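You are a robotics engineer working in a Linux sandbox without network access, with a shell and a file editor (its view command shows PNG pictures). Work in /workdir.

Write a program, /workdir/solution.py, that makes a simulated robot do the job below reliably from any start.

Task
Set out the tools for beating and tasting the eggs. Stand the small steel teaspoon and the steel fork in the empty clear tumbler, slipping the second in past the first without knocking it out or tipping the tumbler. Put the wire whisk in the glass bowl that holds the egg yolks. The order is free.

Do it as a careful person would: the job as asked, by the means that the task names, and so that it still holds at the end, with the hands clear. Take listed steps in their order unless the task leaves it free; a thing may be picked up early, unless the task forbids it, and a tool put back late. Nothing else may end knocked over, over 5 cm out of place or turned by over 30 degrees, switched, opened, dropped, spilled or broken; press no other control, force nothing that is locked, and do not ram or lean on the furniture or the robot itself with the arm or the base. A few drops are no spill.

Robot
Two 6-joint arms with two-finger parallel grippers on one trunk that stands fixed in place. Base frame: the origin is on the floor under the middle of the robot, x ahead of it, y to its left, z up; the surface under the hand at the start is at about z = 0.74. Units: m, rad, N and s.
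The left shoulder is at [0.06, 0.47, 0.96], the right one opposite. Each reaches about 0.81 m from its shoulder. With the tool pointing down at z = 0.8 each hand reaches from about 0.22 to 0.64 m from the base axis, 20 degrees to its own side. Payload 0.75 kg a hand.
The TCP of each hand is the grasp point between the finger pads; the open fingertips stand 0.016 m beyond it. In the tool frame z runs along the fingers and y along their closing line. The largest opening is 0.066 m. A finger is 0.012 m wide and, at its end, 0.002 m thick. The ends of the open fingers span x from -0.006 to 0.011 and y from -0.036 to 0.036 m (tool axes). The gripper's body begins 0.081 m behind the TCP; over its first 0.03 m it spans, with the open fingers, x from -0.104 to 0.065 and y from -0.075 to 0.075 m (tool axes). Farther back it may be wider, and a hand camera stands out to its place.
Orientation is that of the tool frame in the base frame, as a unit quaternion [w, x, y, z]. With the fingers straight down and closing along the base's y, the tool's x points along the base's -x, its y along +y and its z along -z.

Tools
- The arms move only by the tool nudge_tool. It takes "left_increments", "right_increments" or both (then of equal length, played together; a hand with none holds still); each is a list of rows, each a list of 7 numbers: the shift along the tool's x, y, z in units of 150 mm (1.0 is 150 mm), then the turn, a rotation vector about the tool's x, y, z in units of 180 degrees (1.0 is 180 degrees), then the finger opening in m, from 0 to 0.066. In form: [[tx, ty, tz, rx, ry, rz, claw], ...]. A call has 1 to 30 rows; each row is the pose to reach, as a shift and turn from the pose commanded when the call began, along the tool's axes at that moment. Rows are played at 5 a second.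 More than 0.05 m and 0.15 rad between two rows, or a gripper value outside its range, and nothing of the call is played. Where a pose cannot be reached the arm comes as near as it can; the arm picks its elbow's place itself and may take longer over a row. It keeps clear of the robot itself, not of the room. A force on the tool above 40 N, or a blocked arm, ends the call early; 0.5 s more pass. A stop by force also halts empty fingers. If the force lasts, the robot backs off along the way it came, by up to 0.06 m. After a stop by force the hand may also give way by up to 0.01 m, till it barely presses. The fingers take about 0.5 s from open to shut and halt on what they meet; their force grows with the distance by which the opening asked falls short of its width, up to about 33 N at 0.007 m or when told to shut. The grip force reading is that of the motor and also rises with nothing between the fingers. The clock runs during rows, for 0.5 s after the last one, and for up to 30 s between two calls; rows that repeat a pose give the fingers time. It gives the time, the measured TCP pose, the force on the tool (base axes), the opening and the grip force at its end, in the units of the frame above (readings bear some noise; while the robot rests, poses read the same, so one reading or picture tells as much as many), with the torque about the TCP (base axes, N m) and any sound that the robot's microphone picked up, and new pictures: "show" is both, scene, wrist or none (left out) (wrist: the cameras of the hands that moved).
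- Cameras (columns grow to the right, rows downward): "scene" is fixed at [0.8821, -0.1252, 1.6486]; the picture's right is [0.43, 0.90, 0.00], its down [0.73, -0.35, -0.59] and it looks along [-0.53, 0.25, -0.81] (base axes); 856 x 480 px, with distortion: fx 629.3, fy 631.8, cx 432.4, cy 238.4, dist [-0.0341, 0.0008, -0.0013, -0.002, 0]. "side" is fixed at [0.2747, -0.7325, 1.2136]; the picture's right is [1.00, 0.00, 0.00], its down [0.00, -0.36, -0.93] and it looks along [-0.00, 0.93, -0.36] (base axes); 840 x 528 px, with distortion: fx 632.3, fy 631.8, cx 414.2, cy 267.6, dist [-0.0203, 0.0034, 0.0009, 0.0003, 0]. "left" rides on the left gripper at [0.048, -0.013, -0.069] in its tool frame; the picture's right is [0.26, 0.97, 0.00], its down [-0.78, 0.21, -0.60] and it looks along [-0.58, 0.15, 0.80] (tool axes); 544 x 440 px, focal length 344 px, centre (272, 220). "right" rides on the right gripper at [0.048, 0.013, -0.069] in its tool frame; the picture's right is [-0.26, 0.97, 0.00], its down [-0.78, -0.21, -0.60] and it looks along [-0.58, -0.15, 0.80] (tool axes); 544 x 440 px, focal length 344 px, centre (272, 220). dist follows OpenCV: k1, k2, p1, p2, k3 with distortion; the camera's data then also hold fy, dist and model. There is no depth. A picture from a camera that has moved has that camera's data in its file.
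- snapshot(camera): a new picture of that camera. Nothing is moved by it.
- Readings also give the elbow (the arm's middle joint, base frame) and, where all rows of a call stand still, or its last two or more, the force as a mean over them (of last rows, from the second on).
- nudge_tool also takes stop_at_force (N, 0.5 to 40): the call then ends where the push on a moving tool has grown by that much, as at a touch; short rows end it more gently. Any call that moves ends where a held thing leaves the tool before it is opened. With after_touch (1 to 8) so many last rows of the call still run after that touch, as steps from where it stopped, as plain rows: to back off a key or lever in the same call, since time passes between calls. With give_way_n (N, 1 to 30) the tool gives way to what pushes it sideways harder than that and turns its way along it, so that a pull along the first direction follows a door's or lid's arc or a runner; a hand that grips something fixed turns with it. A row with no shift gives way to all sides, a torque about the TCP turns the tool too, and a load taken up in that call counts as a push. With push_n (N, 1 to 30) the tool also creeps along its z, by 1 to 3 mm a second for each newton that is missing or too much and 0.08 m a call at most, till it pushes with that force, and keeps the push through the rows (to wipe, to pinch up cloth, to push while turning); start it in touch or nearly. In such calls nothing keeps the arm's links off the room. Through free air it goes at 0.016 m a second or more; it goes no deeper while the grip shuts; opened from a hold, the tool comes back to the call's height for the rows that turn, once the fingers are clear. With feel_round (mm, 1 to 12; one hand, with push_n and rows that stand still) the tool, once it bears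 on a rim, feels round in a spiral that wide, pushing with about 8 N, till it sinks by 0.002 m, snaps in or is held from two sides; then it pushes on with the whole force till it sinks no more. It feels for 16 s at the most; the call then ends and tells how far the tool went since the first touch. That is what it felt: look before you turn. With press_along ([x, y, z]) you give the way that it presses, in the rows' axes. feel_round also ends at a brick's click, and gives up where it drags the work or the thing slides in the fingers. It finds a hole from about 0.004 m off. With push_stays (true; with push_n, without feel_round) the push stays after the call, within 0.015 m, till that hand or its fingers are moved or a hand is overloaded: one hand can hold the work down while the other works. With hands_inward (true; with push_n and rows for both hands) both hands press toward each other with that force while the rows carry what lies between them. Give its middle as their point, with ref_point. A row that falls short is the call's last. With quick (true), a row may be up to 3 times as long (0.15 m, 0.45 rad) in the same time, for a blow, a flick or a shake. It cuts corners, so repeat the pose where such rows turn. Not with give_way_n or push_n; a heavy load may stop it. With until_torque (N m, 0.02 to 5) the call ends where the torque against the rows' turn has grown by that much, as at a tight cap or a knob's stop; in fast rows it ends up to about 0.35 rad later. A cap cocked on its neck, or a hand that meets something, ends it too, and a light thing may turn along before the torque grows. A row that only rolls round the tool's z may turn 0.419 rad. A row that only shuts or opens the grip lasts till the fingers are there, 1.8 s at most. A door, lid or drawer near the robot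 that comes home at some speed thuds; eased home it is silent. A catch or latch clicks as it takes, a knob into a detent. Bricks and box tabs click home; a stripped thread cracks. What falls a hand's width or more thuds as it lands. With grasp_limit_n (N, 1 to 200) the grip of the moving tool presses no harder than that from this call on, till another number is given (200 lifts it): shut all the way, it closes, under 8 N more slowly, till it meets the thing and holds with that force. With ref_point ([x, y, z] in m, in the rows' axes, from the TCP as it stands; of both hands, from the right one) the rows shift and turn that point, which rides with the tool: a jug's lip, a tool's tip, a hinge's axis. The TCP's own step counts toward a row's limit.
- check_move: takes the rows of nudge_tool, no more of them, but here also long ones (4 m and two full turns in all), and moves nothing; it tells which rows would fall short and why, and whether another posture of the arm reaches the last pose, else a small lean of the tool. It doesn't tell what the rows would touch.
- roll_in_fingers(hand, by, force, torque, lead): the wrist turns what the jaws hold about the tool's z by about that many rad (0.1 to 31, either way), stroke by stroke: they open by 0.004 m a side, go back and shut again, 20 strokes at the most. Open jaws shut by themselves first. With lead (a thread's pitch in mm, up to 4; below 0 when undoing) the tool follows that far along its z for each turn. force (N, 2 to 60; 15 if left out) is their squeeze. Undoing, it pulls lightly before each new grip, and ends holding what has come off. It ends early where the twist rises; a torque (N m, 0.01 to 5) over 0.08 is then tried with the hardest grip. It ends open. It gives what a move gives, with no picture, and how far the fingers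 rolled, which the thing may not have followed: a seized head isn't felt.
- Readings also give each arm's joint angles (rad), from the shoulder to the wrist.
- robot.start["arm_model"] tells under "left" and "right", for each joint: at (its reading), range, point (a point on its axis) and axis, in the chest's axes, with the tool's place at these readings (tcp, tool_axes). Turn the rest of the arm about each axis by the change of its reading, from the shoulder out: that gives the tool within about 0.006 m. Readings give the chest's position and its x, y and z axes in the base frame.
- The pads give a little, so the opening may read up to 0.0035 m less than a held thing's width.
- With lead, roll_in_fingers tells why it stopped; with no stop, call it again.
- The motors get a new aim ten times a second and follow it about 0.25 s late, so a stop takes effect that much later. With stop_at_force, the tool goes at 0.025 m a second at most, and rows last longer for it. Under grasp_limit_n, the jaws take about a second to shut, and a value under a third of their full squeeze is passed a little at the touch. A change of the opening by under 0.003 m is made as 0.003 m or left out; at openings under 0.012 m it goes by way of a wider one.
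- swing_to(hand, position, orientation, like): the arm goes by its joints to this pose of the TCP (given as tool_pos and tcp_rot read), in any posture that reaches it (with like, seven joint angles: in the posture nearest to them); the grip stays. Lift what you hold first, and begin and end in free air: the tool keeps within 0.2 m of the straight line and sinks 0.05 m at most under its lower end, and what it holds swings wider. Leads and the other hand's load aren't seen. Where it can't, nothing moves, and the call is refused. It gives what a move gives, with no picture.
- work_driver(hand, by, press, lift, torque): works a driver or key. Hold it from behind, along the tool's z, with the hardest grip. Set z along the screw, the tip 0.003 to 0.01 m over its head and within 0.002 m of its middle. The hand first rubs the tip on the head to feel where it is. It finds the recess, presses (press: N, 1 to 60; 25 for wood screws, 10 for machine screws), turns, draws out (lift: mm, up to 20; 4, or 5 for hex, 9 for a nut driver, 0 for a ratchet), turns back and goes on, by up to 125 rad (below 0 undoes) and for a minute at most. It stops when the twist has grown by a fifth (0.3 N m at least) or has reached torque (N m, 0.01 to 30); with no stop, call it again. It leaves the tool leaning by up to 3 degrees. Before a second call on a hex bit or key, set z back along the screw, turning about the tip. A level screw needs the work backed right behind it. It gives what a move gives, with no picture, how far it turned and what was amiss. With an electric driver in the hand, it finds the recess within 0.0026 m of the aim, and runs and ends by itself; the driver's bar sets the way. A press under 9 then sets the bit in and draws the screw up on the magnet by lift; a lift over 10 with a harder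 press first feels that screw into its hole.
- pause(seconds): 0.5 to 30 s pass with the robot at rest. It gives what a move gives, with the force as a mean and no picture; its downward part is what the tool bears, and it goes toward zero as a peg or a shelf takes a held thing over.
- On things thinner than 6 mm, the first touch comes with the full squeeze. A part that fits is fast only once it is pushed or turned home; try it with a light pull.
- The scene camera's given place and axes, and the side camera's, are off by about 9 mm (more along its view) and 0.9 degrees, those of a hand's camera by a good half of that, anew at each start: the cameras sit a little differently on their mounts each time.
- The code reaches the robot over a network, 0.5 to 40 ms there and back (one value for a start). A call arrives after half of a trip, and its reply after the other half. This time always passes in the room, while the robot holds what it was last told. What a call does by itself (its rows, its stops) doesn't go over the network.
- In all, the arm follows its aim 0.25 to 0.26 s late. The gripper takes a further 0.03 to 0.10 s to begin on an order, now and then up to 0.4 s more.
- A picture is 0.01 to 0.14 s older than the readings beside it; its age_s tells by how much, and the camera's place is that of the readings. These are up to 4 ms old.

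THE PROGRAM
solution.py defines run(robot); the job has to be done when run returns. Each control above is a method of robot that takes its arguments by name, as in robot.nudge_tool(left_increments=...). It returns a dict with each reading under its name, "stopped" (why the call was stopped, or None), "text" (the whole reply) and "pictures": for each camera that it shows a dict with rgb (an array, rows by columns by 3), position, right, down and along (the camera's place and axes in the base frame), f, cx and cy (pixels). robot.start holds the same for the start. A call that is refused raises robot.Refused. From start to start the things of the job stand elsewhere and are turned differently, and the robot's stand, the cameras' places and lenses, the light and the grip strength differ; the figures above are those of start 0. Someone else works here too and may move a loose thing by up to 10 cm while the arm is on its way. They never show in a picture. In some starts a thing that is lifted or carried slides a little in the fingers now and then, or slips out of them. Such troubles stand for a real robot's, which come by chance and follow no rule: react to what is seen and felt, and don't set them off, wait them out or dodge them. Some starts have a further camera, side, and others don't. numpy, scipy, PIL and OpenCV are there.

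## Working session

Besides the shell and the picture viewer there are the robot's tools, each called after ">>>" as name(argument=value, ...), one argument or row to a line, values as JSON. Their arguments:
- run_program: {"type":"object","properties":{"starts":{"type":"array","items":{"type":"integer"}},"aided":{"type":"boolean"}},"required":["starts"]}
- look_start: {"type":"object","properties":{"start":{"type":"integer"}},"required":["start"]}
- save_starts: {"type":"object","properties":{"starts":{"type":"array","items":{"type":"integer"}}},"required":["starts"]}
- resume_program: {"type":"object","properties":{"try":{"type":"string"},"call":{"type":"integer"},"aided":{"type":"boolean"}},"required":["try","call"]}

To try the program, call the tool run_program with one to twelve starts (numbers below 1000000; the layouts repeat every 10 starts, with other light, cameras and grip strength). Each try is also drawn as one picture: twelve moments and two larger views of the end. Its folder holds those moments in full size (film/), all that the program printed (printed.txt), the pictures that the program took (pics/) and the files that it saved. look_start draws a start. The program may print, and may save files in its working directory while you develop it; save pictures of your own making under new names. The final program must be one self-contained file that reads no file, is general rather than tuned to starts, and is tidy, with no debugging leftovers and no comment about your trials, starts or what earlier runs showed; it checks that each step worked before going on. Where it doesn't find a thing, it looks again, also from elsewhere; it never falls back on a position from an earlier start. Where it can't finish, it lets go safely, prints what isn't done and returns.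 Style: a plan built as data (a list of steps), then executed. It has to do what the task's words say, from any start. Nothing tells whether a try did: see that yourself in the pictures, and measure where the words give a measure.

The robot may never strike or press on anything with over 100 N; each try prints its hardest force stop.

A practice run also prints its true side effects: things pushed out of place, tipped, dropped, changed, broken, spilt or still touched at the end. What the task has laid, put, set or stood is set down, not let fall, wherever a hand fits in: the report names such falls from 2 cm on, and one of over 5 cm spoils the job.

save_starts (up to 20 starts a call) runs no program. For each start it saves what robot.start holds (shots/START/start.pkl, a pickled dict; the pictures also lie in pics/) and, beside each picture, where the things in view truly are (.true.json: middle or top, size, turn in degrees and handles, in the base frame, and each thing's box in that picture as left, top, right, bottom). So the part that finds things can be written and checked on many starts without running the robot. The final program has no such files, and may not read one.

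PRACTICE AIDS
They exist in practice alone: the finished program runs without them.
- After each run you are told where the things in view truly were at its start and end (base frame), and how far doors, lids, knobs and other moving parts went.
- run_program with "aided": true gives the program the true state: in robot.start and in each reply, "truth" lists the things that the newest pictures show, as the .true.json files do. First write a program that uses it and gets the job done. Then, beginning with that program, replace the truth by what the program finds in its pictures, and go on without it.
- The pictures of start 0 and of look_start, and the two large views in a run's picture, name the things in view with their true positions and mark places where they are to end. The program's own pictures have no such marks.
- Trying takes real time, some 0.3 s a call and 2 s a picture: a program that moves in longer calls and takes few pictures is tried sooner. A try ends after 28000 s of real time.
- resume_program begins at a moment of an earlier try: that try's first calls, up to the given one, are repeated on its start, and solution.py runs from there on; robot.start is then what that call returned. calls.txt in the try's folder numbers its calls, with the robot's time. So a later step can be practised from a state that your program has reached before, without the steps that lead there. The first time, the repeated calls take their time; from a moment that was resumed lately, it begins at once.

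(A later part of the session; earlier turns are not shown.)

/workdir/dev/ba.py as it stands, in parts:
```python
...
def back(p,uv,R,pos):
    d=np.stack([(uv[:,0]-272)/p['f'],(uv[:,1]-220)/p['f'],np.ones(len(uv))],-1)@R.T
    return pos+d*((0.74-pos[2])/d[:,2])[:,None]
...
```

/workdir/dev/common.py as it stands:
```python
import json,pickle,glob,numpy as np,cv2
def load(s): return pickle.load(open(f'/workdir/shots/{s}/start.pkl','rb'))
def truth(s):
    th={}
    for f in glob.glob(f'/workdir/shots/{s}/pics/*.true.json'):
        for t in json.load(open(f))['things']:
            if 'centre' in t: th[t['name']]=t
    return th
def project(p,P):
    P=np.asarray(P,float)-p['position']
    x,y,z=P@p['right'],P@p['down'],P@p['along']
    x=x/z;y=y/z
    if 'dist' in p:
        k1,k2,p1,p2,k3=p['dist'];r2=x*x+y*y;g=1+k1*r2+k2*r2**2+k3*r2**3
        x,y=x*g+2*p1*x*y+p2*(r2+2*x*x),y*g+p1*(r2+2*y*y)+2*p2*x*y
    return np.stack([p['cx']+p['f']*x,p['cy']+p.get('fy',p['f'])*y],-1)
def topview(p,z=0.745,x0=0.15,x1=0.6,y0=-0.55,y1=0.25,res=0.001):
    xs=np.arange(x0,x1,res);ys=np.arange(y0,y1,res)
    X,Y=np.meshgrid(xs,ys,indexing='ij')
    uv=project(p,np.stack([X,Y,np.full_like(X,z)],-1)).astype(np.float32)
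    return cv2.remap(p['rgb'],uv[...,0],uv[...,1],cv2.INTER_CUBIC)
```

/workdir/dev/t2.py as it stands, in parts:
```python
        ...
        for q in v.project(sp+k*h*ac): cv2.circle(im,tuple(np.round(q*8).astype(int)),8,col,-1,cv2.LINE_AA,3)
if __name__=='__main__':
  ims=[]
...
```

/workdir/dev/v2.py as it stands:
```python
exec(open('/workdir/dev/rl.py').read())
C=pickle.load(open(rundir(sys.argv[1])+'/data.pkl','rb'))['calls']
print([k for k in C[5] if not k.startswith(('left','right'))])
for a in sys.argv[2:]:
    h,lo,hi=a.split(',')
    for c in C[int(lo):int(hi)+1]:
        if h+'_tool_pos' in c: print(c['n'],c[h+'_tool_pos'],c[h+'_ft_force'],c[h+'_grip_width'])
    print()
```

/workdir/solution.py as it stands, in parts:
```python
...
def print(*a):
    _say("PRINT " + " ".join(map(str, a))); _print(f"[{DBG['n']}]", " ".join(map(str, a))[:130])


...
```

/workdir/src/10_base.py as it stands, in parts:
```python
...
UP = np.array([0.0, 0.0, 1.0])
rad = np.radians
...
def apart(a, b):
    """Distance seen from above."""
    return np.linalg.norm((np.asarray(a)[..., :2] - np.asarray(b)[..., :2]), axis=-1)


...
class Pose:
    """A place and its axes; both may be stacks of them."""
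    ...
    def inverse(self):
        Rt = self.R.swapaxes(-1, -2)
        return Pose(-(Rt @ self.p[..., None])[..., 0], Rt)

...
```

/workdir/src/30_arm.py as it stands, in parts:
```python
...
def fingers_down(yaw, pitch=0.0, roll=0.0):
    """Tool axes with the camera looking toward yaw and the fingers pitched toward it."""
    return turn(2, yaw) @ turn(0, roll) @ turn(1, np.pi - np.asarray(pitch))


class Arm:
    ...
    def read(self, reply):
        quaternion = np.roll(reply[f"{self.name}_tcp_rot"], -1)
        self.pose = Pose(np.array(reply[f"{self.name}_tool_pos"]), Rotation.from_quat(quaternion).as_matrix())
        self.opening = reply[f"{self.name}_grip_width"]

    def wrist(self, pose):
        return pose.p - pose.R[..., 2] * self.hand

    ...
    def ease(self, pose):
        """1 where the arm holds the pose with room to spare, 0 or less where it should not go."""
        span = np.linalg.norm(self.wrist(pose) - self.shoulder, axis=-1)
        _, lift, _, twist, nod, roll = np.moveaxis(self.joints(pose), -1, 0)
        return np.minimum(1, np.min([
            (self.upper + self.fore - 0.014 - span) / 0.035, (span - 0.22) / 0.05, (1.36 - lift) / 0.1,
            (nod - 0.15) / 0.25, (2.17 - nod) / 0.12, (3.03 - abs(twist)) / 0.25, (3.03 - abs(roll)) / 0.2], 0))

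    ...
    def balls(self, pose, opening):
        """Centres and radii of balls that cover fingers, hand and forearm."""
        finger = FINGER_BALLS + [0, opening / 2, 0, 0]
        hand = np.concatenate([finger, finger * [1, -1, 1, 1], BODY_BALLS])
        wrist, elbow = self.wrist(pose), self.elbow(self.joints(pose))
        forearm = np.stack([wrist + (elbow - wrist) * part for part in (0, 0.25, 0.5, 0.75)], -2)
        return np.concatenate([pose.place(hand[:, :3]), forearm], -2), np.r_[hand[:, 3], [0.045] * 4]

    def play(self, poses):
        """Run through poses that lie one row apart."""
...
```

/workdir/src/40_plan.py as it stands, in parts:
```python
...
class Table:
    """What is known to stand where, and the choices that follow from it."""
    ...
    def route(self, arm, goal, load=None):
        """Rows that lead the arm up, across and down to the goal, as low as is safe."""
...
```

```bash
cd /workdir; cat > dev/tr.sh <<'E'
#!/bin/sh
# tr.sh run lo hi [grep -v pattern]
awk -v lo=$2 -v hi=$3 '{n=substr($1,2)+0; if(n>=lo&&n<=hi) print}' /workdir/runs/$1*/trace.txt | grep -v -E "${4:-mount_error}" | sed -e 's/ \+/ /g' -e 's/\[ /[/g' -e 's/ \]/]/g' -e 's/\[0.18 -0.6 0.75 0.5\]/ALL/' | cut -c1-200
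E
chmod +x dev/tr.sh; dev/tr.sh 013_start2 100 125; echo ...; dev/tr.sh 013_start2 185 218;  echo ...; dev/tr.sh 013_start2 263 308
```

```text
[100 207s] TRUE teaspoon [0.364, 0.069, 0.808] yaw -177.0 tilt 55
[100 207s] TRUE tumbler [0.35, 0.061, 0.786] yaw -84.0 tilt 0
[101 208s] right.steer p=[0.346 0.041 0.965] lag=[39. 8. -55.] w=0.0655 F=[13.3, 13.2, -4.3] err [3.065 -0.533 1.409] 0.6deg
[102 209s] find_vessel(tumbler, [0.289 0.005 0.409 0.125]) -> ([0.344 0.06 0.829], 0.979) [0.1s]
[102 209s] sight -> [0.344 0.06 0.829]
[102 209s] pick(G(right fork s=0.156 a=12 r=0 k=0))
[102 209s] travel(right, <[0.358 -0.337 0.867] yaw-91 sl-12>)
[105 216s] identify((fork, whisk), [0.189 -0.395 0.529 -0.055]) -> {fork:(0.981, <[0.355 -0.212 0.737] yaw90 sl0>)} [4.0s]
[106 222s] right.steer p=[0.356 -0.306 0.804] lag=[38. 6. -42.] w=0.0655 F=[13.5, 3.4, -6.6] err [0.876 -1.618 0.166] 0.6deg
[107 222s] refit(fork, <[0.355 -0.212 0.737] yaw90 sl0>) -> (0.982, <[0.356 -0.212 0.74] yaw90 sl-0>) [0.1s]
[108 224s] right.steer p=[0.355 -0.275 0.779] lag=[37. 6. -34.] w=0.0335 F=[-8.2, -6.8, 6.4] err [-0.685 -0.584 8.186] 1.3deg
[109 225s] refit(fork, <[0.356 -0.212 0.74] yaw90 sl-0>) -> (0.979, <[0.355 -0.21 0.739] yaw90 sl1>) [0.1s]
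[123 235s] STOPPED stopped in row 1 (right hand): the force on the tool passed its limit at 40 N (the readings are from after the stop); the commanded pose is now the measured one
[123 235s] PRINT fork: the right arm was stopped: stopped in row 1 (right hand): the force on the tool passed its limit at 40 N (the readings are from after the stop); the commanded pose is now the me
[124 237s] survey()
[125 237s] find_vessel(tumbler, ALL) -> ([0.363 0.06 0.813], 1.000) [0.7s]
[125 237s] find_vessel(bowl of yolks, ALL) -> ([0.604 0.252 0.826], 0.900) [0.4s]
[125 237s] travel(right, <[0.36 -0.203 1.003] yaw-90 sl-0>)
...
[185 372s] identify((whisk), [0.101 -0.555 0.441 -0.215]) -> {whisk:(0.858, <[0.279 -0.426 0.743] yaw-85 sl0>)} [2.2s]
[185 372s] travel(right, <[0.27 -0.317 0.867] yaw95 sl-12>)
[187 376s] right.steer p=[0.275 -0.336 0.818] lag=[3. 2. 4.] w=0.0658 F=[0.6, 2.8, 6.9] err [3.283 1.192 7.551] 1.4deg
[188 377s] refit(whisk, <[0.279 -0.426 0.743] yaw-85 sl0>) -> (0.943, <[0.276 -0.404 0.742] yaw-85 sl4>) [0.2s]
[189 379s] right.steer p=[0.273 -0.346 0.768] lag=[5. 1. 4.] w=0.0447 F=[2.4, 0.4, 6.6] err [1.71 -1.073 0.015] 0.7deg
[190 380s] refit(whisk, <[0.276 -0.404 0.742] yaw-85 sl4>) -> (0.852, <[0.274 -0.415 0.739] yaw-86 sl-1>) [0.2s]
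[191 381s] right.steer p=[0.267 -0.357 0.761] lag=[1. 0. -3.] w=0.0447 F=[8.1, 7.1, -8.9] err [-2.836 -1.162 -6.8] 1.9deg
[192 381s] right.steer p=[0.269 -0.357 0.761] lag=[1. -0. -3.] w=0.0447 F=[7.6, 7.8, -9.4] err [-0.736 -0.662 0.] 0.5deg
[199 386s] right.touch_down p=[0.273 -0.354 0.757] lag=[4. 3. 4.] w=0.0455 F=[-3.2, 0.5, 21.5] (0.757)
[200 387s] refit(whisk, <[0.274 -0.415 0.739] yaw-86 sl-1>) -> (0.943, <[0.274 -0.413 0.739] yaw-86 sl1>) [0.1s]
[201 388s] STOPPED stopped in row 1 (right hand): the force on the tool passed its limit at 40 N (the readings are from after the stop); the commanded pose is now the measured one
[201 388s] PRINT whisk: the right arm was stopped: stopped in row 1 (right hand): the force on the tool passed its limit at 40 N (the readings are from after the stop); the commanded pose is now the m
[201 388s] set_down(<[0.279 -0.426 0.74] yaw-85 sl0>)
[201 388s] travel(right, <[0.274 -0.367 0.817] yaw95 sl-9>)
[202 390s] TRUE whisk [0.275, -0.428, 0.82] yaw -86.0 tilt 2
[204 392s] TRUE whisk [0.285, -0.424, 0.789] yaw -86.0 tilt 2
[204 392s] right.steer p=[0.28 -0.363 0.782] lag=[2. 3. 3.] w=0.018 F=[2.5, 3.6, 7.0] err [5.774 4.167 7.332] 1.6deg
[205 392s] TRUE whisk [0.285, -0.425, 0.786] yaw -86.0 tilt 2
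[207 394s] TRUE whisk [0.284, -0.425, 0.781] yaw -86.0 tilt 2
[208 395s] TRUE whisk [0.284, -0.425, 0.778] yaw -86.0 tilt 2
[209 395s] TRUE whisk [0.285, -0.425, 0.775] yaw -86.0 tilt 2
[211 397s] TRUE whisk [0.284, -0.425, 0.771] yaw -86.0 tilt 2
[213 398s] TRUE whisk [0.284, -0.425, 0.768] yaw -86.0 tilt 1
[216 401s] STOPPED stopped in row 1 (right hand): the force on the tool passed its limit at 40 N (the readings are from after the stop); the commanded pose is now the measured one
[216 401s] PRINT whisk: the right arm was stopped: stopped in row 1 (right hand): the force on the tool passed its limit at 40 N (the readings are from after the stop); the commanded pose is now the m
[216 401s] set_down(<[0.279 -0.426 0.74] yaw-85 sl0>)
[216 401s] travel(right, <[0.274 -0.367 0.817] yaw95 sl-9>)
[217 402s] TRUE whisk [0.275, -0.43, 0.821] yaw -86.0 tilt 2
...
[263 440s] STOPPED stopped in row 1 (right hand): the force on the tool passed its limit at 40 N (the readings are from after the stop); the commanded pose is now the measured one
[263 440s] PRINT whisk: the right arm was stopped: stopped in row 1 (right hand): the force on the tool passed its limit at 40 N (the readings are from after the stop); the commanded pose is now the m
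[263 440s] set_down(<[0.279 -0.426 0.74] yaw-85 sl0>)
[263 440s] travel(right, <[0.274 -0.367 0.817] yaw95 sl-9>)
[264 441s] TRUE whisk [0.273, -0.428, 0.82] yaw -86.0 tilt 2
[266 443s] TRUE whisk [0.286, -0.424, 0.793] yaw -86.0 tilt 1
[266 443s] right.steer p=[0.282 -0.363 0.785] lag=[3. 2. 3.] w=0.0177 F=[-0.2, 1.0, 6.0] err [7.774 3.967 10.032] 1.8deg
[268 444s] TRUE whisk [0.286, -0.424, 0.788] yaw -87.0 tilt 1
[269 445s] TRUE whisk [0.287, -0.424, 0.785] yaw -87.0 tilt 1
[270 446s] TRUE whisk [0.286, -0.424, 0.782] yaw -87.0 tilt 1
[272 447s] TRUE whisk [0.286, -0.424, 0.778] yaw -87.0 tilt 1
[274 449s] TRUE whisk [0.286, -0.424, 0.773] yaw -87.0 tilt 1
[276 450s] TRUE whisk [0.286, -0.424, 0.768] yaw -86.0 tilt 1
[280 453s] right.touch_down p=[0.282 -0.363 0.757] lag=[3. 2. 4.] w=0.0177 F=[-1.6, -0.5, 10.8] (0.757)
[281 455s] right.set_fingers p=[0.282 -0.363 0.758] lag=[4. 2. 5.] w=0.0447 F=[-2.5, -1.1, -1.6] (0.045)
[283 459s] survey()
[284 459s] find_vessel(tumbler, ALL) -> ([0.365 0.057 0.817], 0.979) [1.0s]
[284 459s] find_vessel(bowl of yolks, ALL) -> ([0.604 0.252 0.826], 0.905) [0.3s]
[284 459s] travel(right, <[0.36 -0.203 1.003] yaw-90 sl-0>)
[287 467s] find_vessel(tumbler, ALL) -> ([0.358 0.061 0.833], 0.958) [0.4s]
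[287 467s] identify((whisk), ALL) -> {whisk:(0.697, <[0.367 0.206 0.741] yaw-93 sl0>)} [2.0s]
[287 467s] travel(right, <[0.36 -0.443 1.003] yaw-90 sl-0>)
[289 472s] identify((whisk), ALL) -> {whisk:(0.748, <[0.361 0.158 0.741] yaw84 sl0>)} [2.3s]
[289 472s] travel(right, <[0.3 -0.52 1.08] yaw180 sl-0>)
[290 478s] travel(left, <[0.36 0.243 1.003] yaw90 sl-0>)
[292 481s] identify((whisk), ALL) -> {whisk:(0.632, <[0.275 -0.366 0.736] yaw-86 sl0>)} [2.2s]
[292 481s] travel(left, <[0.3 0.52 1.08] yaw180 sl-0>)
[293 487s] travel(right, <[0.44 -0.323 1.003] yaw-90 sl-0>)
[295 491s] identify((whisk), ALL) -> {whisk:(0.661, <[0.341 0.25 0.731] yaw-85 sl0>)} [2.1s]
[295 491s] travel(right, <[0.3 -0.52 1.08] yaw180 sl-0>)
[296 496s] travel(left, <[0.44 0.403 1.003] yaw90 sl-0>)
[298 500s] identify((whisk), ALL) -> {whisk:(0.670, <[0.27 -0.334 0.739] yaw89 sl0>)} [2.1s]
[298 500s] travel(left, <[0.3 0.52 1.08] yaw180 sl-0>)
[299 505s] travel(right, <[0.38 -0.603 1.003] yaw-90 sl-0>)
[301 509s] identify((whisk), ALL) -> {whisk:(0.734, <[0.353 0.083 0.749] yaw-93 sl0>)} [2.1s]
[301 509s] travel(right, <[0.3 -0.52 1.08] yaw180 sl-0>)
[302 514s] travel(left, <[0.36 0.103 1.003] yaw90 sl-0>)
[304 518s] identify((whisk), ALL) -> {whisk:(0.677, <[0.281 -0.393 0.732] yaw-86 sl0>)} [2.4s]
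[304 518s] survey -> (tumbler, bowl of yolks, whisk)
[304 518s] put(whisk, bowl of yolks)
[304 518s] direct(whisk, bowl of yolks) -> (-1.203, G(left whisk s=0.240 a=12 r=0 k=0), E(az0)) [0.2s]
[304 518s] stopover(whisk, bowl of yolks, ((-0.946, G(left whisk s=0.200 a=-25 r=12 k=0)),) -> (-0.746, G(left whisk s=0.200 a=-25 r=12 k=0), <[0.38 0.15 0.74] yaw150 sl0>) [4.0s]
[304 518s] pick(G(left whisk s=0.200 a=-25 r=12 k=0))
[304 518s] travel(left, <[0.353 0.06 0.871] yaw-91 sl24>)
[307 533s] identify((whisk), [0.191 -0.012 0.531 0.328]) -> {whisk:(0.656, <[0.342 0.161 0.743] yaw-84 sl0>)} [2.2s]
[307 533s] PRINT whisk: the whisk does not lie as expected
[307 533s] travel(left, <[0.3 0.52 1.08] yaw180 sl-0>)
```

```bash
cd /workdir; dev/tr.sh 013_start5 40 125
```

```text
[41 76s] TRUE teaspoon [0.328, 0.079, 0.807] yaw -143.0 tilt 54
[41 76s] right.set_fingers p=[0.329 0.068 0.849] lag=[2. 2. 8.] w=0.0333 F=[-0.7, 2.9, 4.5] (0.033)
[42 77s] right.steer p=[0.326 0.064 0.844] lag=[46. 25. -55.] w=0.0333 F=[2.8, 6.4, -1.4] err [43.431 22.799 -62.927] 0.8deg
[43 78s] right.set_fingers p=[0.325 0.063 0.843] lag=[46. 24. -56.] w=0.0661 F=[2.0, 3.4, -1.5] (0.066)
[44 79s] put(fork, tumbler)
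[44 79s] direct(fork, tumbler) -> (0.646, G(right fork s=0.156 a=2 r=0 k=0), E(az-70)) [0.2s]
[44 79s] sight(G(right fork s=0.156 a=2 r=0 k=0), tumbler, E(az-70))
[44 79s] travel(right, <[0.325 0.081 0.991] yaw110 sl71>)
[46 90s] TRUE teaspoon [0.332, 0.075, 0.807] yaw 133.0 tilt 53
[46 90s] TRUE tumbler [0.323, 0.085, 0.786] yaw 154.0 tilt 0
[47 91s] right.steer p=[0.328 0.08 0.933] lag=[45. 24. -70.] w=0.0661 F=[13.5, 13.7, -5.5] err [3.55 -0.878 -18.21] 2.0deg
[48 92s] find_vessel(tumbler, [0.26 0.049 0.38 0.169]) -> ([0.334 0.082 0.837], 1.000) [0.1s]
[48 92s] sight -> [0.334 0.082 0.837]
[48 92s] pick(G(right fork s=0.156 a=2 r=0 k=0))
[48 92s] travel(right, <[0.455 -0.112 0.866] yaw7 sl-2>)
[51 101s] identify((fork, whisk), [0.176 -0.295 0.516 0.045]) -> {fork:(0.949, <[0.343 -0.134 0.741] yaw-173 sl0>)} [3.1s]
[52 106s] right.steer p=[0.43 -0.127 0.791] lag=[40. 23. -67.] w=0.0661 F=[16.0, 13.7, -6.0] err [-1.193 -4.066 -15.71] 1.5deg
[53 107s] refit(fork, <[0.343 -0.134 0.741] yaw-173 sl0>) -> (0.988, <[0.346 -0.136 0.743] yaw-174 sl-0>) [0.1s]
[54 109s] right.steer p=[0.405 -0.131 0.775] lag=[41. 22. -65.] w=0.0339 F=[13.9, 11.7, -6.6] err [0.485 -0.823 1.758] 0.4deg
[55 109s] refit(fork, <[0.346 -0.136 0.743] yaw-174 sl-0>) -> (0.991, <[0.345 -0.138 0.741] yaw-174 sl0>) [0.2s]
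[77 126s] STOPPED stopped in row 1 (right hand): the force on the tool passed its limit at 40 N (the readings are from after the stop); the commanded pose is now the measured one
[77 126s] PRINT fork: the right arm was stopped: stopped in row 1 (right hand): the force on the tool passed its limit at 40 N (the readings are from after the stop); the commanded pose is now the mea
[78 128s] survey()
[79 128s] find_vessel(tumbler, ALL) -> ([0.316 0.074 0.817], 1.000) [0.9s]
[79 128s] find_vessel(bowl of yolks, ALL) -> ([0.581 0.247 0.831], 0.914) [0.3s]
[79 128s] travel(right, <[0.36 -0.203 1.003] yaw-90 sl-0>)
[81 133s] identify((fork, whisk), ALL) -> {fork:(0.951, <[0.346 -0.124 0.746] yaw-173 sl0>), whisk:(0.708, <[0.347 -0.203 0.737] yaw-3 sl0>)} [3.6s]
[81 133s] travel(right, <[0.36 -0.443 1.003] yaw-90 sl-0>)
[83 139s] identify((fork, whisk), ALL) -> {fork:(0.804, <[0.364 -0.105 0.746] yaw-172 sl0>), whisk:(0.856, <[0.375 -0.191 0.747] yaw-2 sl0>)} [2.8s]
[83 139s] survey -> (tumbler, bowl of yolks, fork, whisk)
[83 139s] put(fork, tumbler)
[83 139s] direct(fork, tumbler) -> (0.817, G(right fork s=0.156 a=2 r=0 k=0), E(az-70)) [0.1s]
[83 139s] sight(G(right fork s=0.156 a=2 r=0 k=0), tumbler, E(az-70))
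[83 139s] travel(right, <[0.33 0.037 0.991] yaw110 sl71>)
[86 150s] right.steer p=[0.331 0.039 0.954] lag=[1. 0. 7.] w=0.0661 F=[1.6, 0.2, 4.7] err [1.288 1.881 3.29] 0.5deg
[87 151s] find_vessel(tumbler, [0.265 0.006 0.385 0.126]) -> ([0.336 0.083 0.838], 1.000) [0.1s]
[87 151s] sight -> [0.336 0.083 0.838]
[87 151s] pick(G(right fork s=0.156 a=2 r=0 k=0))
[87 151s] travel(right, <[0.454 -0.111 0.866] yaw7 sl-2>)
[90 161s] identify((fork, whisk), [0.176 -0.294 0.516 0.046]) -> {fork:(0.998, <[0.344 -0.132 0.744] yaw-173 sl0>)} [3.5s]
[91 166s] right.steer p=[0.437 -0.12 0.812] lag=[2. 2. 6.] w=0.0661 F=[-0.9, -0.9, 3.3] err [4.122 1.51 1.815] 0.3deg
[92 167s] refit(fork, <[0.344 -0.132 0.744] yaw-173 sl0>) -> (0.996, <[0.346 -0.135 0.743] yaw-174 sl0>) [0.2s]
[93 168s] right.steer p=[0.405 -0.13 0.767] lag=[2. -0. -1.] w=0.0339 F=[8.3, 7.7, -1.0] err [-0.646 -1.843 -5.785] 0.9deg
[94 169s] refit(fork, <[0.346 -0.135 0.743] yaw-174 sl0>) -> (0.982, <[0.346 -0.138 0.743] yaw-175 sl-0>) [0.1s]
[104 176s] right.touch_down p=[0.406 -0.127 0.759] lag=[3. 3. 7.] w=0.0333 F=[-2.4, -3.3, 6.7] (0.756)
[105 177s] refit(fork, <[0.346 -0.138 0.743] yaw-175 sl-0>) -> (0.991, <[0.347 -0.139 0.743] yaw-175 sl0>) [0.2s]
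[106 179s] TRUE fork [0.352, -0.137, 0.751] yaw -170.0 tilt 0
[106 179s] right.set_fingers p=[0.405 -0.126 0.758] lag=[2. 4. 7.] w=0.0095 F=[-1.1, -0.3, 6.2] (0.000)
[108 181s] TRUE fork [0.345, -0.143, 0.801] yaw -171.0 tilt 3
[108 181s] deliver(tumbler, E(az-70), [0.336 0.083 0.838])
[108 181s] travel(right, <[0.32 0.108 1.054] yaw110 sl71>)
[109 187s] TRUE fork [0.378, 0.071, 0.948] yaw 34.0 tilt 40
[110 190s] TRUE fork [0.313, 0.108, 0.988] yaw -56.0 tilt 80
[111 192s] TRUE fork [0.312, 0.114, 0.953] yaw -56.0 tilt 82
[111 192s] right.steer p=[0.321 0.111 1.02] lag=[1. 0. 7.] w=0.0095 F=[2.0, 2.0, 4.1] err [0.917 2.753 5.79] 0.7deg
[114 194s] TRUE fork [0.309, 0.112, 0.912] yaw -60.0 tilt 82
[114 194s] right.steer p=[0.32 0.108 0.978] lag=[-0. 1. 7.] w=0.0095 F=[2.7, 1.0, 3.8] err [-0.783 0.453 0.69] 0.4deg
[116 197s] TRUE fork [0.308, 0.112, 0.89] yaw -61.0 tilt 81
[116 197s] right.steer p=[0.32 0.11 0.955] lag=[-0. 3. 22.] w=0.0095 F=[-2.0, -1.8, 10.6] err [-0.283 2.153 14.79] 1.0deg
[118 199s] TRUE teaspoon [0.332, 0.072, 0.808] yaw 134.0 tilt 55
[118 199s] TRUE fork [0.305, 0.119, 0.886] yaw -61.0 tilt 74
[118 199s] right.steer p=[0.318 0.115 0.925] lag=[-3. 10. 38.] w=0.0084 F=[1.1, 8.2, 15.7] err [-2.283 7.353 16.79] 2.2deg
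[120 201s] TRUE teaspoon [0.336, 0.054, 0.821] yaw 129.0 tilt 81
[120 201s] TRUE fork [0.306, 0.14, 0.857] yaw -78.0 tilt 40
[120 201s] right.set_fingers p=[0.322 0.107 0.895] lag=[1. 2. 8.] w=0.0339 F=[1.9, 2.8, 2.7] (0.034)
[121 203s] right.steer p=[0.34 0.054 0.935] lag=[1. 2. -15.] w=0.0339 F=[12.0, 14.1, -6.9] err [-0.31 -0.272 -22.641] 2.0deg
[122 205s] right.set_fingers p=[0.339 0.053 0.935] lag=[0. 1. -15.] w=0.0661 F=[11.6, 12.9, -5.3] (0.066)
[123 205s] put(whisk, bowl of yolks)
[123 205s] direct(whisk, bowl of yolks) -> (-2.431, G(left whisk s=0.240 a=22 r=0 k=0), E(az0)) [0.1s]
[123 205s] stopover(whisk, bowl of yolks, ((0.997, G(right whisk s=0.200 a=12 r=0 k=0)), () -> (0.945, G(right whisk s=0.200 a=12 r=0 k=0), <[0.38 -0.175 0.74] yaw-60 sl0>) [3.4s]
[123 205s] pick(G(right whisk s=0.200 a=12 r=0 k=0))
[123 205s] travel(right, <[0.267 -0.187 0.867] yaw178 sl-12>)
[125 214s] identify((whisk), [0.205 -0.361 0.545 -0.021]) -> {whisk:(0.749, <[0.35 -0.224 0.735] yaw-3 sl0>)} [2.0s]
[125 214s] travel(right, <[0.242 -0.219 0.867] yaw177 sl-12>)
```

```bash
cd /workdir; python3 dev/v2.py 013_start2 right,190,201 right,210,216; dev/tr.sh 013_start2 88 99; cat src/10_base.py src/20_vision.py src/30_arm.py src/40_plan.py > solution.py; cat >> solution.py <<'E'
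np.set_printoptions(precision=3, suppress=True, linewidth=200)
def run(robot):
    import pickle
    if "arm_model" not in robot.start:
        robot.start.update({k:v for k,v in pickle.load(open('/workdir/shots/5/start.pkl','rb')).items() if k not in robot.start})
    r=robot.start
    print([k for k in r], r['right_tool_pos'], r['right_joint angles'])
    rows=[[0.0,0.0,-0.4*t/6,0,0,0,0.033] for t in range(1,7)]
    print(robot.check_move(right_increments=rows))
    r=robot.nudge_tool(right_increments=rows)
    print(r['stopped'], r['text'])
E
```

```text
['n', 'stack', 'stopped', 'time', 'chest position', 'chest axes']
190 [0.2721, -0.3456, 0.7675] [1.5, 0.6, 6.2] 0.0447
191 [0.2671, -0.3573, 0.7607] [8.1, 7.1, -8.9] 0.0447
192 [0.2692, -0.3568, 0.7607] [7.6, 7.8, -9.4] 0.0447
193 [0.2703, -0.3557, 0.7604] [6.1, 6.1, -3.3] 0.0447
194 [0.2716, -0.3545, 0.7603] [5.4, 5.5, 1.8] 0.0447
195 [0.2728, -0.3537, 0.7598] [1.0, 2.0, 7.7] 0.0447
196 [0.2725, -0.3539, 0.7575] [-2.8, -1.0, 14.1] 0.045
197 [0.2727, -0.3538, 0.7575] [-0.7, -1.2, 23.3] 0.0455
198 [0.273, -0.3538, 0.7574] [-5.6, -1.3, 33.3] 0.046
199 [0.2729, -0.3538, 0.7574] [-3.2, 0.5, 21.5] 0.0455
200 [0.2729, -0.3538, 0.7574] [-4.0, -1.0, 20.9] 0.0455
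201 [0.2703, -0.3542, 0.7577] [-1.4, -1.9, 1.5] 0.0307

210 [0.2797, -0.3639, 0.766] [2.0, 2.6, 7.3] 0.018
211 [0.2796, -0.3637, 0.7639] [2.0, 2.6, 6.3] 0.018
212 [0.2791, -0.3641, 0.7611] [0.8, 0.4, 7.8] 0.018
213 [0.2791, -0.364, 0.7594] [0.6, 0.4, 8.2] 0.018
214 [0.2789, -0.3642, 0.7574] [-4.8, -2.4, 14.7] 0.018
215 [0.2791, -0.3642, 0.7572] [-4.9, 1.2, 23.7] 0.0177
216 [0.279, -0.3643, 0.7573] [-3.4, -1.7, 0.9] 0.0177

[89 187s] TRUE teaspoon [0.353, 0.066, 0.875] yaw -164.0 tilt 76
[89 187s] right.steer p=[0.348 0.075 0.925] lag=[2. -1. 6.] w=0.0075 F=[0.1, 4.1, 5.2] err [-0.479 -0.951 -0.352] 0.7deg
[91 189s] TRUE teaspoon [0.351, 0.067, 0.839] yaw -162.0 tilt 75
[91 189s] right.steer p=[0.347 0.077 0.889] lag=[0. -0. 6.] w=0.0075 F=[-1.8, -2.3, 4.8] err [-1.879 0.749 0.848] 0.7deg
[93 191s] TRUE teaspoon [0.345, 0.064, 0.814] yaw -168.0 tilt 63
[93 191s] right.steer p=[0.348 0.076 0.859] lag=[-0. -0. 7.] w=0.0075 F=[-2.1, -7.5, 6.1] err [-0.279 0.049 2.148] 0.2deg
[95 193s] TRUE teaspoon [0.354, 0.067, 0.807] yaw -166.0 tilt 56
[95 193s] right.set_fingers p=[0.349 0.076 0.855] lag=[0. -1. 2.] w=0.0325 F=[-2.0, -8.2, 4.5] (0.033)
[96 194s] right.steer p=[0.333 0.071 0.85] lag=[39. 3. -58.] w=0.0325 F=[6.0, 21.0, -10.5] err [38.978 3.97 -59.793] 1.9deg
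[97 196s] right.set_fingers p=[0.332 0.071 0.851] lag=[38. 3. -57.] w=0.0655 F=[4.3, 15.5, -9.4] (0.066)
[98 196s] put(fork, tumbler)
[98 196s] direct(fork, tumbler) -> (0.997, G(right fork s=0.156 a=12 r=0 k=0), E(az-90)) [0.2s]
[98 196s] sight(G(right fork s=0.156 a=12 r=0 k=0), tumbler, E(az-90))
[98 196s] travel(right, <[0.343 0.041 1.003] yaw90 sl61>)
[99 202s] TRUE teaspoon [0.341, 0.028, 0.813] yaw 134.0 tilt 71
[99 202s] TRUE tumbler [0.336, 0.05, 0.794] yaw -65.0 tilt 18
```

>>> resume_program(
  try="013_start5",
  call=41,
)

```text
start 5: the program ran to its end; ended at 77 s after 2 calls; force stops 0; side effects: none; picture: runs/014_start5/film.png
truly, at the start (base frame, m): teaspoon middle [0.419, -0.021, 0.747], turned 111.0 degrees; tumbler top [0.319, 0.069, 0.752], turned 171.0 degrees; fork middle [0.353, -0.142, 0.751], turned -171.0 degrees; whisk middle [0.36, -0.22, 0.767], turned 0.0 degrees; glass bowl middle [0.583, 0.271, 0.783], turned 0.0 degrees; tumbler middle [0.319, 0.069, 0.786], turned 171.0 degrees; clean paper towel middle [0.378, 0.255, 0.74], its own corners [[0.264, 0.14, 0.74], [0.492, 0.14, 0.74], [0.492, 0.37, 0.74], [0.264, 0.37, 0.74]], 100% lying open; burnt crumb middle [0.256, 0.27, 0.743], turned 95.0 degrees; stained paper towel middle [0.358, 0.288, 0.741], its own corners [[0.233, 0.173, 0.74], [0.483, 0.175, 0.741], [0.482, 0.403, 0.74], [0.23, 0.401, 0.74]], 100% lying open; piece of mozzarella middle [0.594, 0.025, 0.754], turned 167.0 degrees; egg yolk middle [0.557, 0.26, 0.749]; piece of mozzarella middle [0.573, -0.041, 0.754], turned 114.0 degrees; egg yolk middle [0.599, 0.272, 0.749]; basil leaf middle [0.604, -0.059, 0.752], turned 140.0 degrees; piece of mozzarella middle [0.634, -0.023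, 0.754], turned 160.0 degrees; piece of mozzarella middle [0.659, 0.041, 0.754], turned 3.0 degrees
truly, at the end (base frame, m): teaspoon middle [0.328, 0.079, 0.807], turned -143.0 degrees; tumbler top [0.319, 0.069, 0.752], turned 171.0 degrees; fork middle [0.353, -0.142, 0.751], turned -171.0 degrees; whisk middle [0.36, -0.22, 0.767], turned 0.0 degrees; glass bowl middle [0.583, 0.271, 0.783], turned 0.0 degrees; tumbler middle [0.319, 0.069, 0.786], turned 171.0 degrees; clean paper towel middle [0.378, 0.255, 0.74], its own corners [[0.264, 0.14, 0.74], [0.492, 0.14, 0.74], [0.492, 0.37, 0.74], [0.264, 0.37, 0.74]], 100% lying open; burnt crumb middle [0.256, 0.27, 0.743], turned 95.0 degrees; stained paper towel middle [0.358, 0.288, 0.741], its own corners [[0.233, 0.173, 0.74], [0.483, 0.175, 0.741], [0.482, 0.403, 0.74], [0.23, 0.401, 0.74]], 100% lying open; piece of mozzarella middle [0.594, 0.025, 0.754], turned 167.0 degrees; piece of mozzarella middle [0.573, -0.041, 0.754], turned 114.0 degrees; cast-iron skillet middle [0.36, 0.62, 0.783], turned 73.0 degrees; bacon rasher middle [0.318, 0.55, 0.765]; bacon rasher middle [0.33, 0.507, 0.764]; egg yolk middle [0.557, 0.26, 0.749]; bacon rasher middle [0.347, 0.586, 0.765]
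['stopped', 'text', 'time', 'left_tool_pos', 'left_tcp_rot', 'left_ft_force', 'left_mean force', 'left_torque', 'left_grip_width', 'left_grip_force', 'left_joint angles', 'left_elbow', 'right_tool_pos', 'right_tcp_rot', 'right_ft_force', 'right_mean force', 'right_torque', 'right_grip_width', 'right_grip_force', 'right_joint angles', 'right_elbow', "right joints allow a turn about the tool's z of", 'chest position', 'chest axes', 'pictures', 'arm_model'] [0.3286, 0.068, 0.8488] [1.318, 0.721, 0.0, 1.585, -1.66, 0.679, -1.002]
{'stopped': None, 'text': "right hand would fall short: row 1, 2, 3, 4, 5, 6 (row 1: the arm would meet the robot's body; short by 0.006 m and 0.0 rad; no clear posture reaches the last pose from here; it does with the tool turned by [-0.175, 0.122, -0.157] rad about the base axes)", 'right hand would fall short': "row 1, 2, 3, 4, 5, 6 (row 1: the arm would meet the robot's body; short by 0.006 m and 0.0 rad; no clear posture reaches the last pose from here; it does with the tool turned by [-0.175, 0.122, -0.157] rad about the base axes)", 'pictures': {}}
None time: 77.2
left_tool_pos: [0.299, 0.5206, 1.0779]
left_tcp_rot: [-0.002, -0.004, 1.0, -0.01]
left_ft_force: [1.1, -0.5, 0.3]
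left_torque: [0.03, 0.0, 0.01]
left_grip_width: 0.0661
left_grip_force: 0.0
left_joint angles: [-0.223, -0.372, 0.0, 1.888, 0.017, 1.634, -0.216]
left_elbow: [0.0079, 0.458, 1.2609]
right_tool_pos: [0.3263, 0.0659, 0.8456]
right_tcp_rot: [-0.129, 0.833, 0.224, 0.489]
right_ft_force: [2.3, 3.3, 1.1]
right_torque: [0.04, 0.13, 0.27]
right_grip_width: 0.0333
right_grip_force: 0.1
right_joint angles: [1.319, 0.723, 0.0, 1.592, -1.656, 0.681, -1.002]
right_elbow: [0.12, -0.2351, 1.1461]
right hand out of reach, approached as far as the arm can: row 1 (row 1: the arm would meet the robot's body; short by 0.006 m and 0.0 rad)
right joints allow a turn about the tool's z of: [0.0, -1.92]
chest position: [0.0001, 0.0002, 0.96]
chest axes: [[1.0, 0.0, 0.0], [0.0, 1.0, 0.0], [0.0, 0.0, 1.0]]
```

```bash
cd /workdir; cat src/10_base.py src/20_vision.py src/30_arm.py src/40_plan.py > solution.py; cat >> solution.py <<'E'
def run(robot):
    import pickle,re
    out=[];arms={n:Arm(robot,n) for n in('left','right')};T=Table(list(arms.values()))
    for a in arms.values(): a.play(T.route(a,Pose(np.array([0.3,0.52*a.side,1.08]),fingers_down(0.0))))
    rng=np.random.default_rng(1)
    for name,N in(('right',260),('left',140)):
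        a=arms[name];k=0
        while k<N:
            kind=rng.random()
            if kind<0.6: R=fingers_down(rad(rng.uniform(-70,110))*-a.side+np.pi,-rad(rng.uniform(45,80)));y=rng.uniform(-0.1,0.16);z=rng.uniform(0.83,1.08)
            else: R=fingers_down(rad(rng.uniform(-180,180)),rad(rng.uniform(-25,30)),rad(rng.uniform(-20,20)));y=a.side*rng.uniform(-0.15,0.55);z=rng.uniform(0.756,0.9)
            P=[Pose(np.array([x,y,z]),R) for x in np.arange(0.42,0.13,-0.01)]
            P=[p for p in P if a.ease(p)>0.05]
            if len(P)<10: continue
            k+=1;back=a.aim.inverse()
            rows=[np.r_[s.p/0.15,Rotation.from_matrix(s.R).as_rotvec()/np.pi,0.05].tolist() for s in(back@p for p in P)]
            try: t=robot.check_move(**{name+'_increments':rows})['text']
            except robot.Refused as e: t='refused '+str(e)
            out.append((name,[p.p for p in P],R,t))
    pickle.dump(out,open('data.pkl','wb'))
E
```

```text
(no output)
```

>>> run_program(
  starts=[5],
  aided=true,
)

```text
start 5: the program ran to its end; ended at 19 s after 402 calls; force stops 0; side effects: none; picture: runs/015_start5/film.png
truly, at the start (base frame, m): teaspoon middle [0.419, -0.021, 0.747], turned 111.0 degrees; tumbler top [0.319, 0.069, 0.752], turned 171.0 degrees; fork middle [0.353, -0.142, 0.751], turned -171.0 degrees; whisk middle [0.36, -0.22, 0.767], turned 0.0 degrees; glass bowl middle [0.583, 0.271, 0.783], turned 0.0 degrees; tumbler middle [0.319, 0.069, 0.786], turned 171.0 degrees; clean paper towel middle [0.378, 0.255, 0.74], its own corners [[0.264, 0.14, 0.74], [0.492, 0.14, 0.74], [0.492, 0.37, 0.74], [0.264, 0.37, 0.74]], 100% lying open; burnt crumb middle [0.256, 0.27, 0.743], turned 95.0 degrees; stained paper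 towel middle [0.358, 0.288, 0.741], its own corners [[0.233, 0.173, 0.74], [0.483, 0.175, 0.741], [0.482, 0.403, 0.74], [0.23, 0.401, 0.74]], 100% lying open; piece of mozzarella middle [0.594, 0.025, 0.754], turned 167.0 degrees; egg yolk middle [0.557, 0.26, 0.749]; piece of mozzarella middle [0.573, -0.041, 0.754], turned 114.0 degrees; egg yolk middle [0.599, 0.272, 0.749]; basil leaf middle [0.604, -0.059, 0.752], turned 140.0 degrees; piece of mozzarella middle [0.634, -0.023, 0.754], turned 160.0 degrees; piece of mozzarella middle [0.659, 0.041, 0.754], turned 3.0 degrees
truly, at the end (base frame, m): teaspoon middle [0.419, -0.021, 0.747], turned 111.0 degrees; tumbler top [0.319, 0.069, 0.752], turned 171.0 degrees; fork middle [0.353, -0.142, 0.751], turned -171.0 degrees; whisk middle [0.36, -0.22, 0.767], turned 0.0 degrees; glass bowl middle [0.583, 0.271, 0.783], turned 0.0 degrees; cast-iron skillet middle [0.36, 0.62, 0.783], turned 73.0 degrees; bacon rasher middle [0.318, 0.55, 0.765]; bacon rasher middle [0.33, 0.507, 0.764]; bacon rasher middle [0.347, 0.586, 0.765]; bacon rasher middle [0.4, 0.525, 0.765]; round wooden board middle [0.345, 0.558, 0.748], turned 20.0 degrees; bacon rasher middle [0.361, 0.625, 0.764]; cling film middle [0.537, 0.461, 0.817], turned -7.0 degrees; basting brush middle [0.639, 0.493, 0.837], turned -11.0 degrees; sauce tub middle [0.571, 0.457, 0.785], turned -7.0 degrees; stained paper towel middle [0.358, 0.288, 0.741], its own corners [[0.233, 0.173, 0.74], [0.483, 0.175, 0.741], [0.482, 0.403, 0.74], [0.23, 0.401, 0.74]], 100% lying open
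```

```bash
cd /workdir; cat > dev/t6.py <<'E'
exec(open('/workdir/dev/rl.py').read())
import re,collections
from common import load
D=pickle.load(open('runs/015_start5/data.pkl','rb'));rb=types.SimpleNamespace(start=load(5));A={n:Arm(rb,n) for n in('left','right')};T=Table(list(A.values()))
print(collections.Counter(re.sub(r'[-\d.]+','#',re.sub(r'row [\d, ]+','row ',t))[:110] for *_,t in D).most_common(8))
good=[];bad=[]
for n,P,R,t in D:
    m=re.search(r'short: row (\d+)',t);k=int(m.group(1))-1 if m else len(P)
    if k==0: continue
    good.append((n,Pose(P[k-1],R)))
    if m and 'body' in t: bad.append((n,Pose(P[k],R)))
print(len(good),len(bad))
def feats(n,p):
    c,r=A[n].balls(p,0.05);blk=np.hypot(np.maximum(c[:,0]-0.165,0),np.maximum(c[:,2]-0.83,0))-r;pole=apart(c,0*UP)-r
    return blk.min(),blk.argmin(),pole.min(),pole.argmin()
if __name__=='__main__':
  F=[(feats(n,p),n,p) for n,p in bad]
  for f,n,p in sorted(F,key=lambda x:x[0][0])[::max(1,len(F)//45)]: print(n,'blk %.3f b%d pole %.3f b%d'%f,p.p,'z',p.R[:,2],'wr',A[n].wrist(p))
  G=np.array([feats(n,p) for n,p in good]);print(np.percentile(G[:,0],[0,5,25,50]),np.percentile(G[:,2],[0,5,25,50]))
E
python3 dev/t6.py
```

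```text
[('every row is in reach', 161), ('right hand would fall short: row (row : joint # at its end (# is at the shoulder); short by # m and # rad; ano', 71), ("right hand would fall short: row (row : the arm would meet the robot's body; short by # m and # rad; no clear ", 64), ("left hand would fall short: row (row : the arm would meet the robot's body; short by # m and # rad; no clear p", 41), ('left hand would fall short: row (row : joint # at its end (# is at the shoulder); short by # m and # rad; anot', 23), ('left hand would fall short: row (row : joint # at its end (# is at the shoulder); short by # m and # rad; no c', 16), ('right hand would fall short: row (row : joint # at its end (# is at the shoulder); short by # m and # rad; no ', 14), ("right hand would fall short: row (row : the arm can't take that pose from this posture; short by # m and # rad", 6)]
301 104
right blk -0.034 b17 pole 0.084 b12 [0.17  0.01  0.836] z [ 0.28   0.888 -0.364] wr [ 0.114 -0.168  0.909]
left blk -0.013 b17 pole 0.135 b21 [0.32  0.144 0.851] z [ 0.917  0.135 -0.374] wr [0.137 0.117 0.926]
left blk -0.011 b17 pole 0.140 b21 [0.32  0.132 0.874] z [ 0.936  0.017 -0.352] wr [0.133 0.129 0.945]
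right blk -0.010 b17 pole 0.100 b21 [ 0.32  -0.091  0.839] z [ 0.916 -0.216 -0.339] wr [ 0.137 -0.048  0.907]
right blk -0.007 b17 pole 0.126 b21 [ 0.33  -0.078  0.834] z [ 0.874 -0.041 -0.484] wr [ 0.155 -0.07   0.93 ]
right blk -0.006 b17 pole 0.093 b22 [ 0.3   -0.093  0.886] z [ 0.805 -0.517 -0.291] wr [0.139 0.01  0.944]
left blk -0.005 b17 pole 0.085 b22 [0.31  0.056 0.861] z [ 0.874  0.429 -0.228] wr [ 0.135 -0.03   0.906]
left blk -0.005 b17 pole 0.132 b15 [ 0.21  -0.02   0.836] z [ 0.098 -0.853 -0.513] wr [0.19  0.15  0.939]
right blk -0.005 b17 pole 0.101 b17 [ 0.23  -0.043  0.764] z [ 0.22  -0.015 -0.975] wr [ 0.186 -0.04   0.958]
right blk -0.004 b17 pole 0.121 b12 [0.2   0.06  0.883] z [ 0.039  0.982 -0.186] wr [ 0.192 -0.136  0.92 ]
left blk -0.004 b16 pole 0.294 b12 [0.22  0.324 0.774] z [ 0.162  0.207 -0.965] wr [0.188 0.282 0.967]
left blk -0.003 b17 pole 0.112 b15 [ 0.19  -0.087  0.86 ] z [-0.005 -0.878 -0.478] wr [0.191 0.088 0.956]
right blk -0.003 b17 pole 0.159 b6 [ 0.18  -0.07   0.858] z [-0.109  0.912 -0.394] wr [ 0.202 -0.252  0.937]
right blk -0.002 b17 pole 0.073 b22 [0.31  0.021 0.898] z [ 0.921 -0.265 -0.284] wr [0.126 0.074 0.955]
right blk -0.002 b16 pole 0.155 b21 [ 0.24  -0.109  0.775] z [ 0.246 -0.252 -0.936] wr [ 0.191 -0.059  0.962]
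left blk -0.001 b17 pole 0.158 b2 [0.19  0.054 0.871] z [-0.007 -0.903 -0.43 ] wr [0.191 0.234 0.957]
right blk -0.001 b0 pole -0.021 b21 [0.14  0.014 0.842] z [ 0.712 -0.048 -0.7  ] wr [-0.002  0.024  0.982]
left blk -0.001 b16 pole 0.218 b21 [0.26  0.24  0.768] z [ 0.406  0.236 -0.883] wr [0.179 0.193 0.944]
left blk -0.000 b6 pole 0.143 b17 [ 0.18  -0.12   0.835] z [-0.338 -0.3   -0.892] wr [ 0.247 -0.06   1.013]
left blk 0.000 b17 pole 0.113 b22 [0.32  0.042 0.852] z [ 0.766  0.325 -0.554] wr [ 0.167 -0.023  0.963]
right blk 0.002 b4 pole 0.133 b17 [ 0.2   -0.054  0.779] z [-0.255  0.177 -0.95 ] wr [ 0.251 -0.089  0.968]
left blk 0.003 b8 pole 0.161 b10 [ 0.2   -0.029  0.801] z [-0.259  0.159 -0.953] wr [ 0.252 -0.061  0.991]
right blk 0.004 b17 pole 0.086 b22 [ 0.31  -0.035  0.896] z [ 0.848 -0.427 -0.314] wr [0.141 0.051 0.958]
left blk 0.004 b10 pole 0.191 b17 [0.22  0.169 0.785] z [-0.107  0.276 -0.955] wr [0.241 0.114 0.975]
left blk 0.005 b1 pole 0.132 b16 [0.19  0.089 0.827] z [ 0.023  0.297 -0.955] wr [0.185 0.03  1.018]
right blk 0.005 b10 pole 0.292 b12 [ 0.22  -0.28   0.792] z [-0.082  0.005 -0.997] wr [ 0.236 -0.281  0.991]
left blk 0.005 b3 pole 0.220 b21 [0.23  0.281 0.808] z [ 0.339  0.354 -0.872] wr [0.162 0.21  0.982]
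right blk 0.006 b12 pole 0.135 b22 [0.23  0.1   0.778] z [ 0.167  0.24  -0.956] wr [0.197 0.052 0.97 ]
right blk 0.006 b10 pole 0.199 b12 [ 0.23  -0.149  0.774] z [ 0.057  0.084 -0.995] wr [ 0.219 -0.166  0.972]
left blk 0.006 b4 pole 0.159 b15 [ 0.21  -0.1    0.838] z [-0.276 -0.934 -0.225] wr [0.265 0.087 0.883]
right blk 0.007 b12 pole 0.147 b22 [ 0.28  -0.064  0.762] z [ 0.422 -0.253 -0.871] wr [ 0.196 -0.014  0.935]
left blk 0.007 b8 pole 0.149 b12 [0.22  0.094 0.836] z [ 0.347 -0.179 -0.921] wr [0.151 0.13  1.02 ]
right blk 0.007 b0 pole 0.321 b17 [ 0.2   -0.317  0.8  ] z [-0.553  0.126 -0.823] wr [ 0.311 -0.342  0.964]
right blk 0.007 b5 pole 0.157 b23 [0.23  0.126 0.782] z [ 0.037  0.436 -0.899] wr [0.223 0.039 0.962]
right blk 0.007 b9 pole 0.249 b16 [ 0.22  -0.19   0.785] z [-0.164  0.137 -0.977] wr [ 0.253 -0.217  0.98 ]
left blk 0.007 b10 pole 0.146 b17 [0.22  0.038 0.79 ] z [-0.082  0.119 -0.99 ] wr [0.236 0.014 0.987]
right blk 0.007 b1 pole 0.150 b22 [0.2   0.099 0.831] z [-0.062  0.307 -0.95 ] wr [0.212 0.037 1.02 ]
left blk 0.008 b4 pole 0.289 b3 [0.22  0.235 0.778] z [-0.186 -0.416 -0.89 ] wr [0.257 0.318 0.956]
right blk 0.008 b10 pole 0.188 b8 [ 0.22  -0.048  0.834] z [-0.128  0.946 -0.299] wr [ 0.246 -0.237  0.894]
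right blk 0.009 b3 pole 0.252 b15 [ 0.22  -0.201  0.789] z [-0.173  0.151 -0.973] wr [ 0.255 -0.231  0.983]
left blk 0.009 b8 pole 0.406 b17 [0.21  0.416 0.784] z [-0.379 -0.242 -0.893] wr [0.286 0.464 0.962]
left blk 0.009 b3 pole 0.316 b21 [0.23  0.343 0.8  ] z [ 0.047  0.287 -0.957] wr [0.221 0.285 0.991]
left blk 0.009 b3 pole 0.220 b16 [0.22  0.172 0.774] z [-0.21   0.248 -0.946] wr [0.262 0.122 0.963]
right blk 0.010 b1 pole 0.160 b16 [ 0.19  -0.062  0.821] z [-0.163  0.165 -0.973] wr [ 0.223 -0.095  1.016]
left blk 0.010 b3 pole 0.113 b23 [ 0.24  -0.103  0.8  ] z [ 0.324 -0.113 -0.939] wr [ 0.175 -0.08   0.987]
right blk 0.011 b3 pole 0.149 b15 [ 0.22  -0.066  0.813] z [ 0.15   0.171 -0.974] wr [ 0.19  -0.101  1.007]
left blk 0.012 b7 pole 0.259 b12 [0.21  0.249 0.828] z [-0.178  0.022 -0.984] wr [0.245 0.245 1.024]
left blk 0.013 b9 pole 0.255 b12 [0.23  0.261 0.788] z [ 0.128  0.119 -0.985] wr [0.204 0.238 0.985]
right blk 0.013 b1 pole 0.197 b15 [ 0.2   -0.173  0.834] z [-0.116 -0.035 -0.993] wr [ 0.223 -0.166  1.033]
right blk 0.014 b9 pole 0.229 b16 [ 0.22  -0.162  0.772] z [-0.286 -0.038 -0.957] wr [ 0.277 -0.154  0.963]
right blk 0.014 b11 pole 0.157 b12 [ 0.24  -0.063  0.781] z [ 0.084 -0.418 -0.905] wr [0.223 0.021 0.962]
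right blk 0.038 b0 pole 0.438 b24 [ 0.19  -0.53   0.877] z [-0.361 -0.228 -0.904] wr [ 0.262 -0.485  1.057]
[-0.005  0.002  0.015  0.033] [-0.037 -0.018  0.095  0.154]
```

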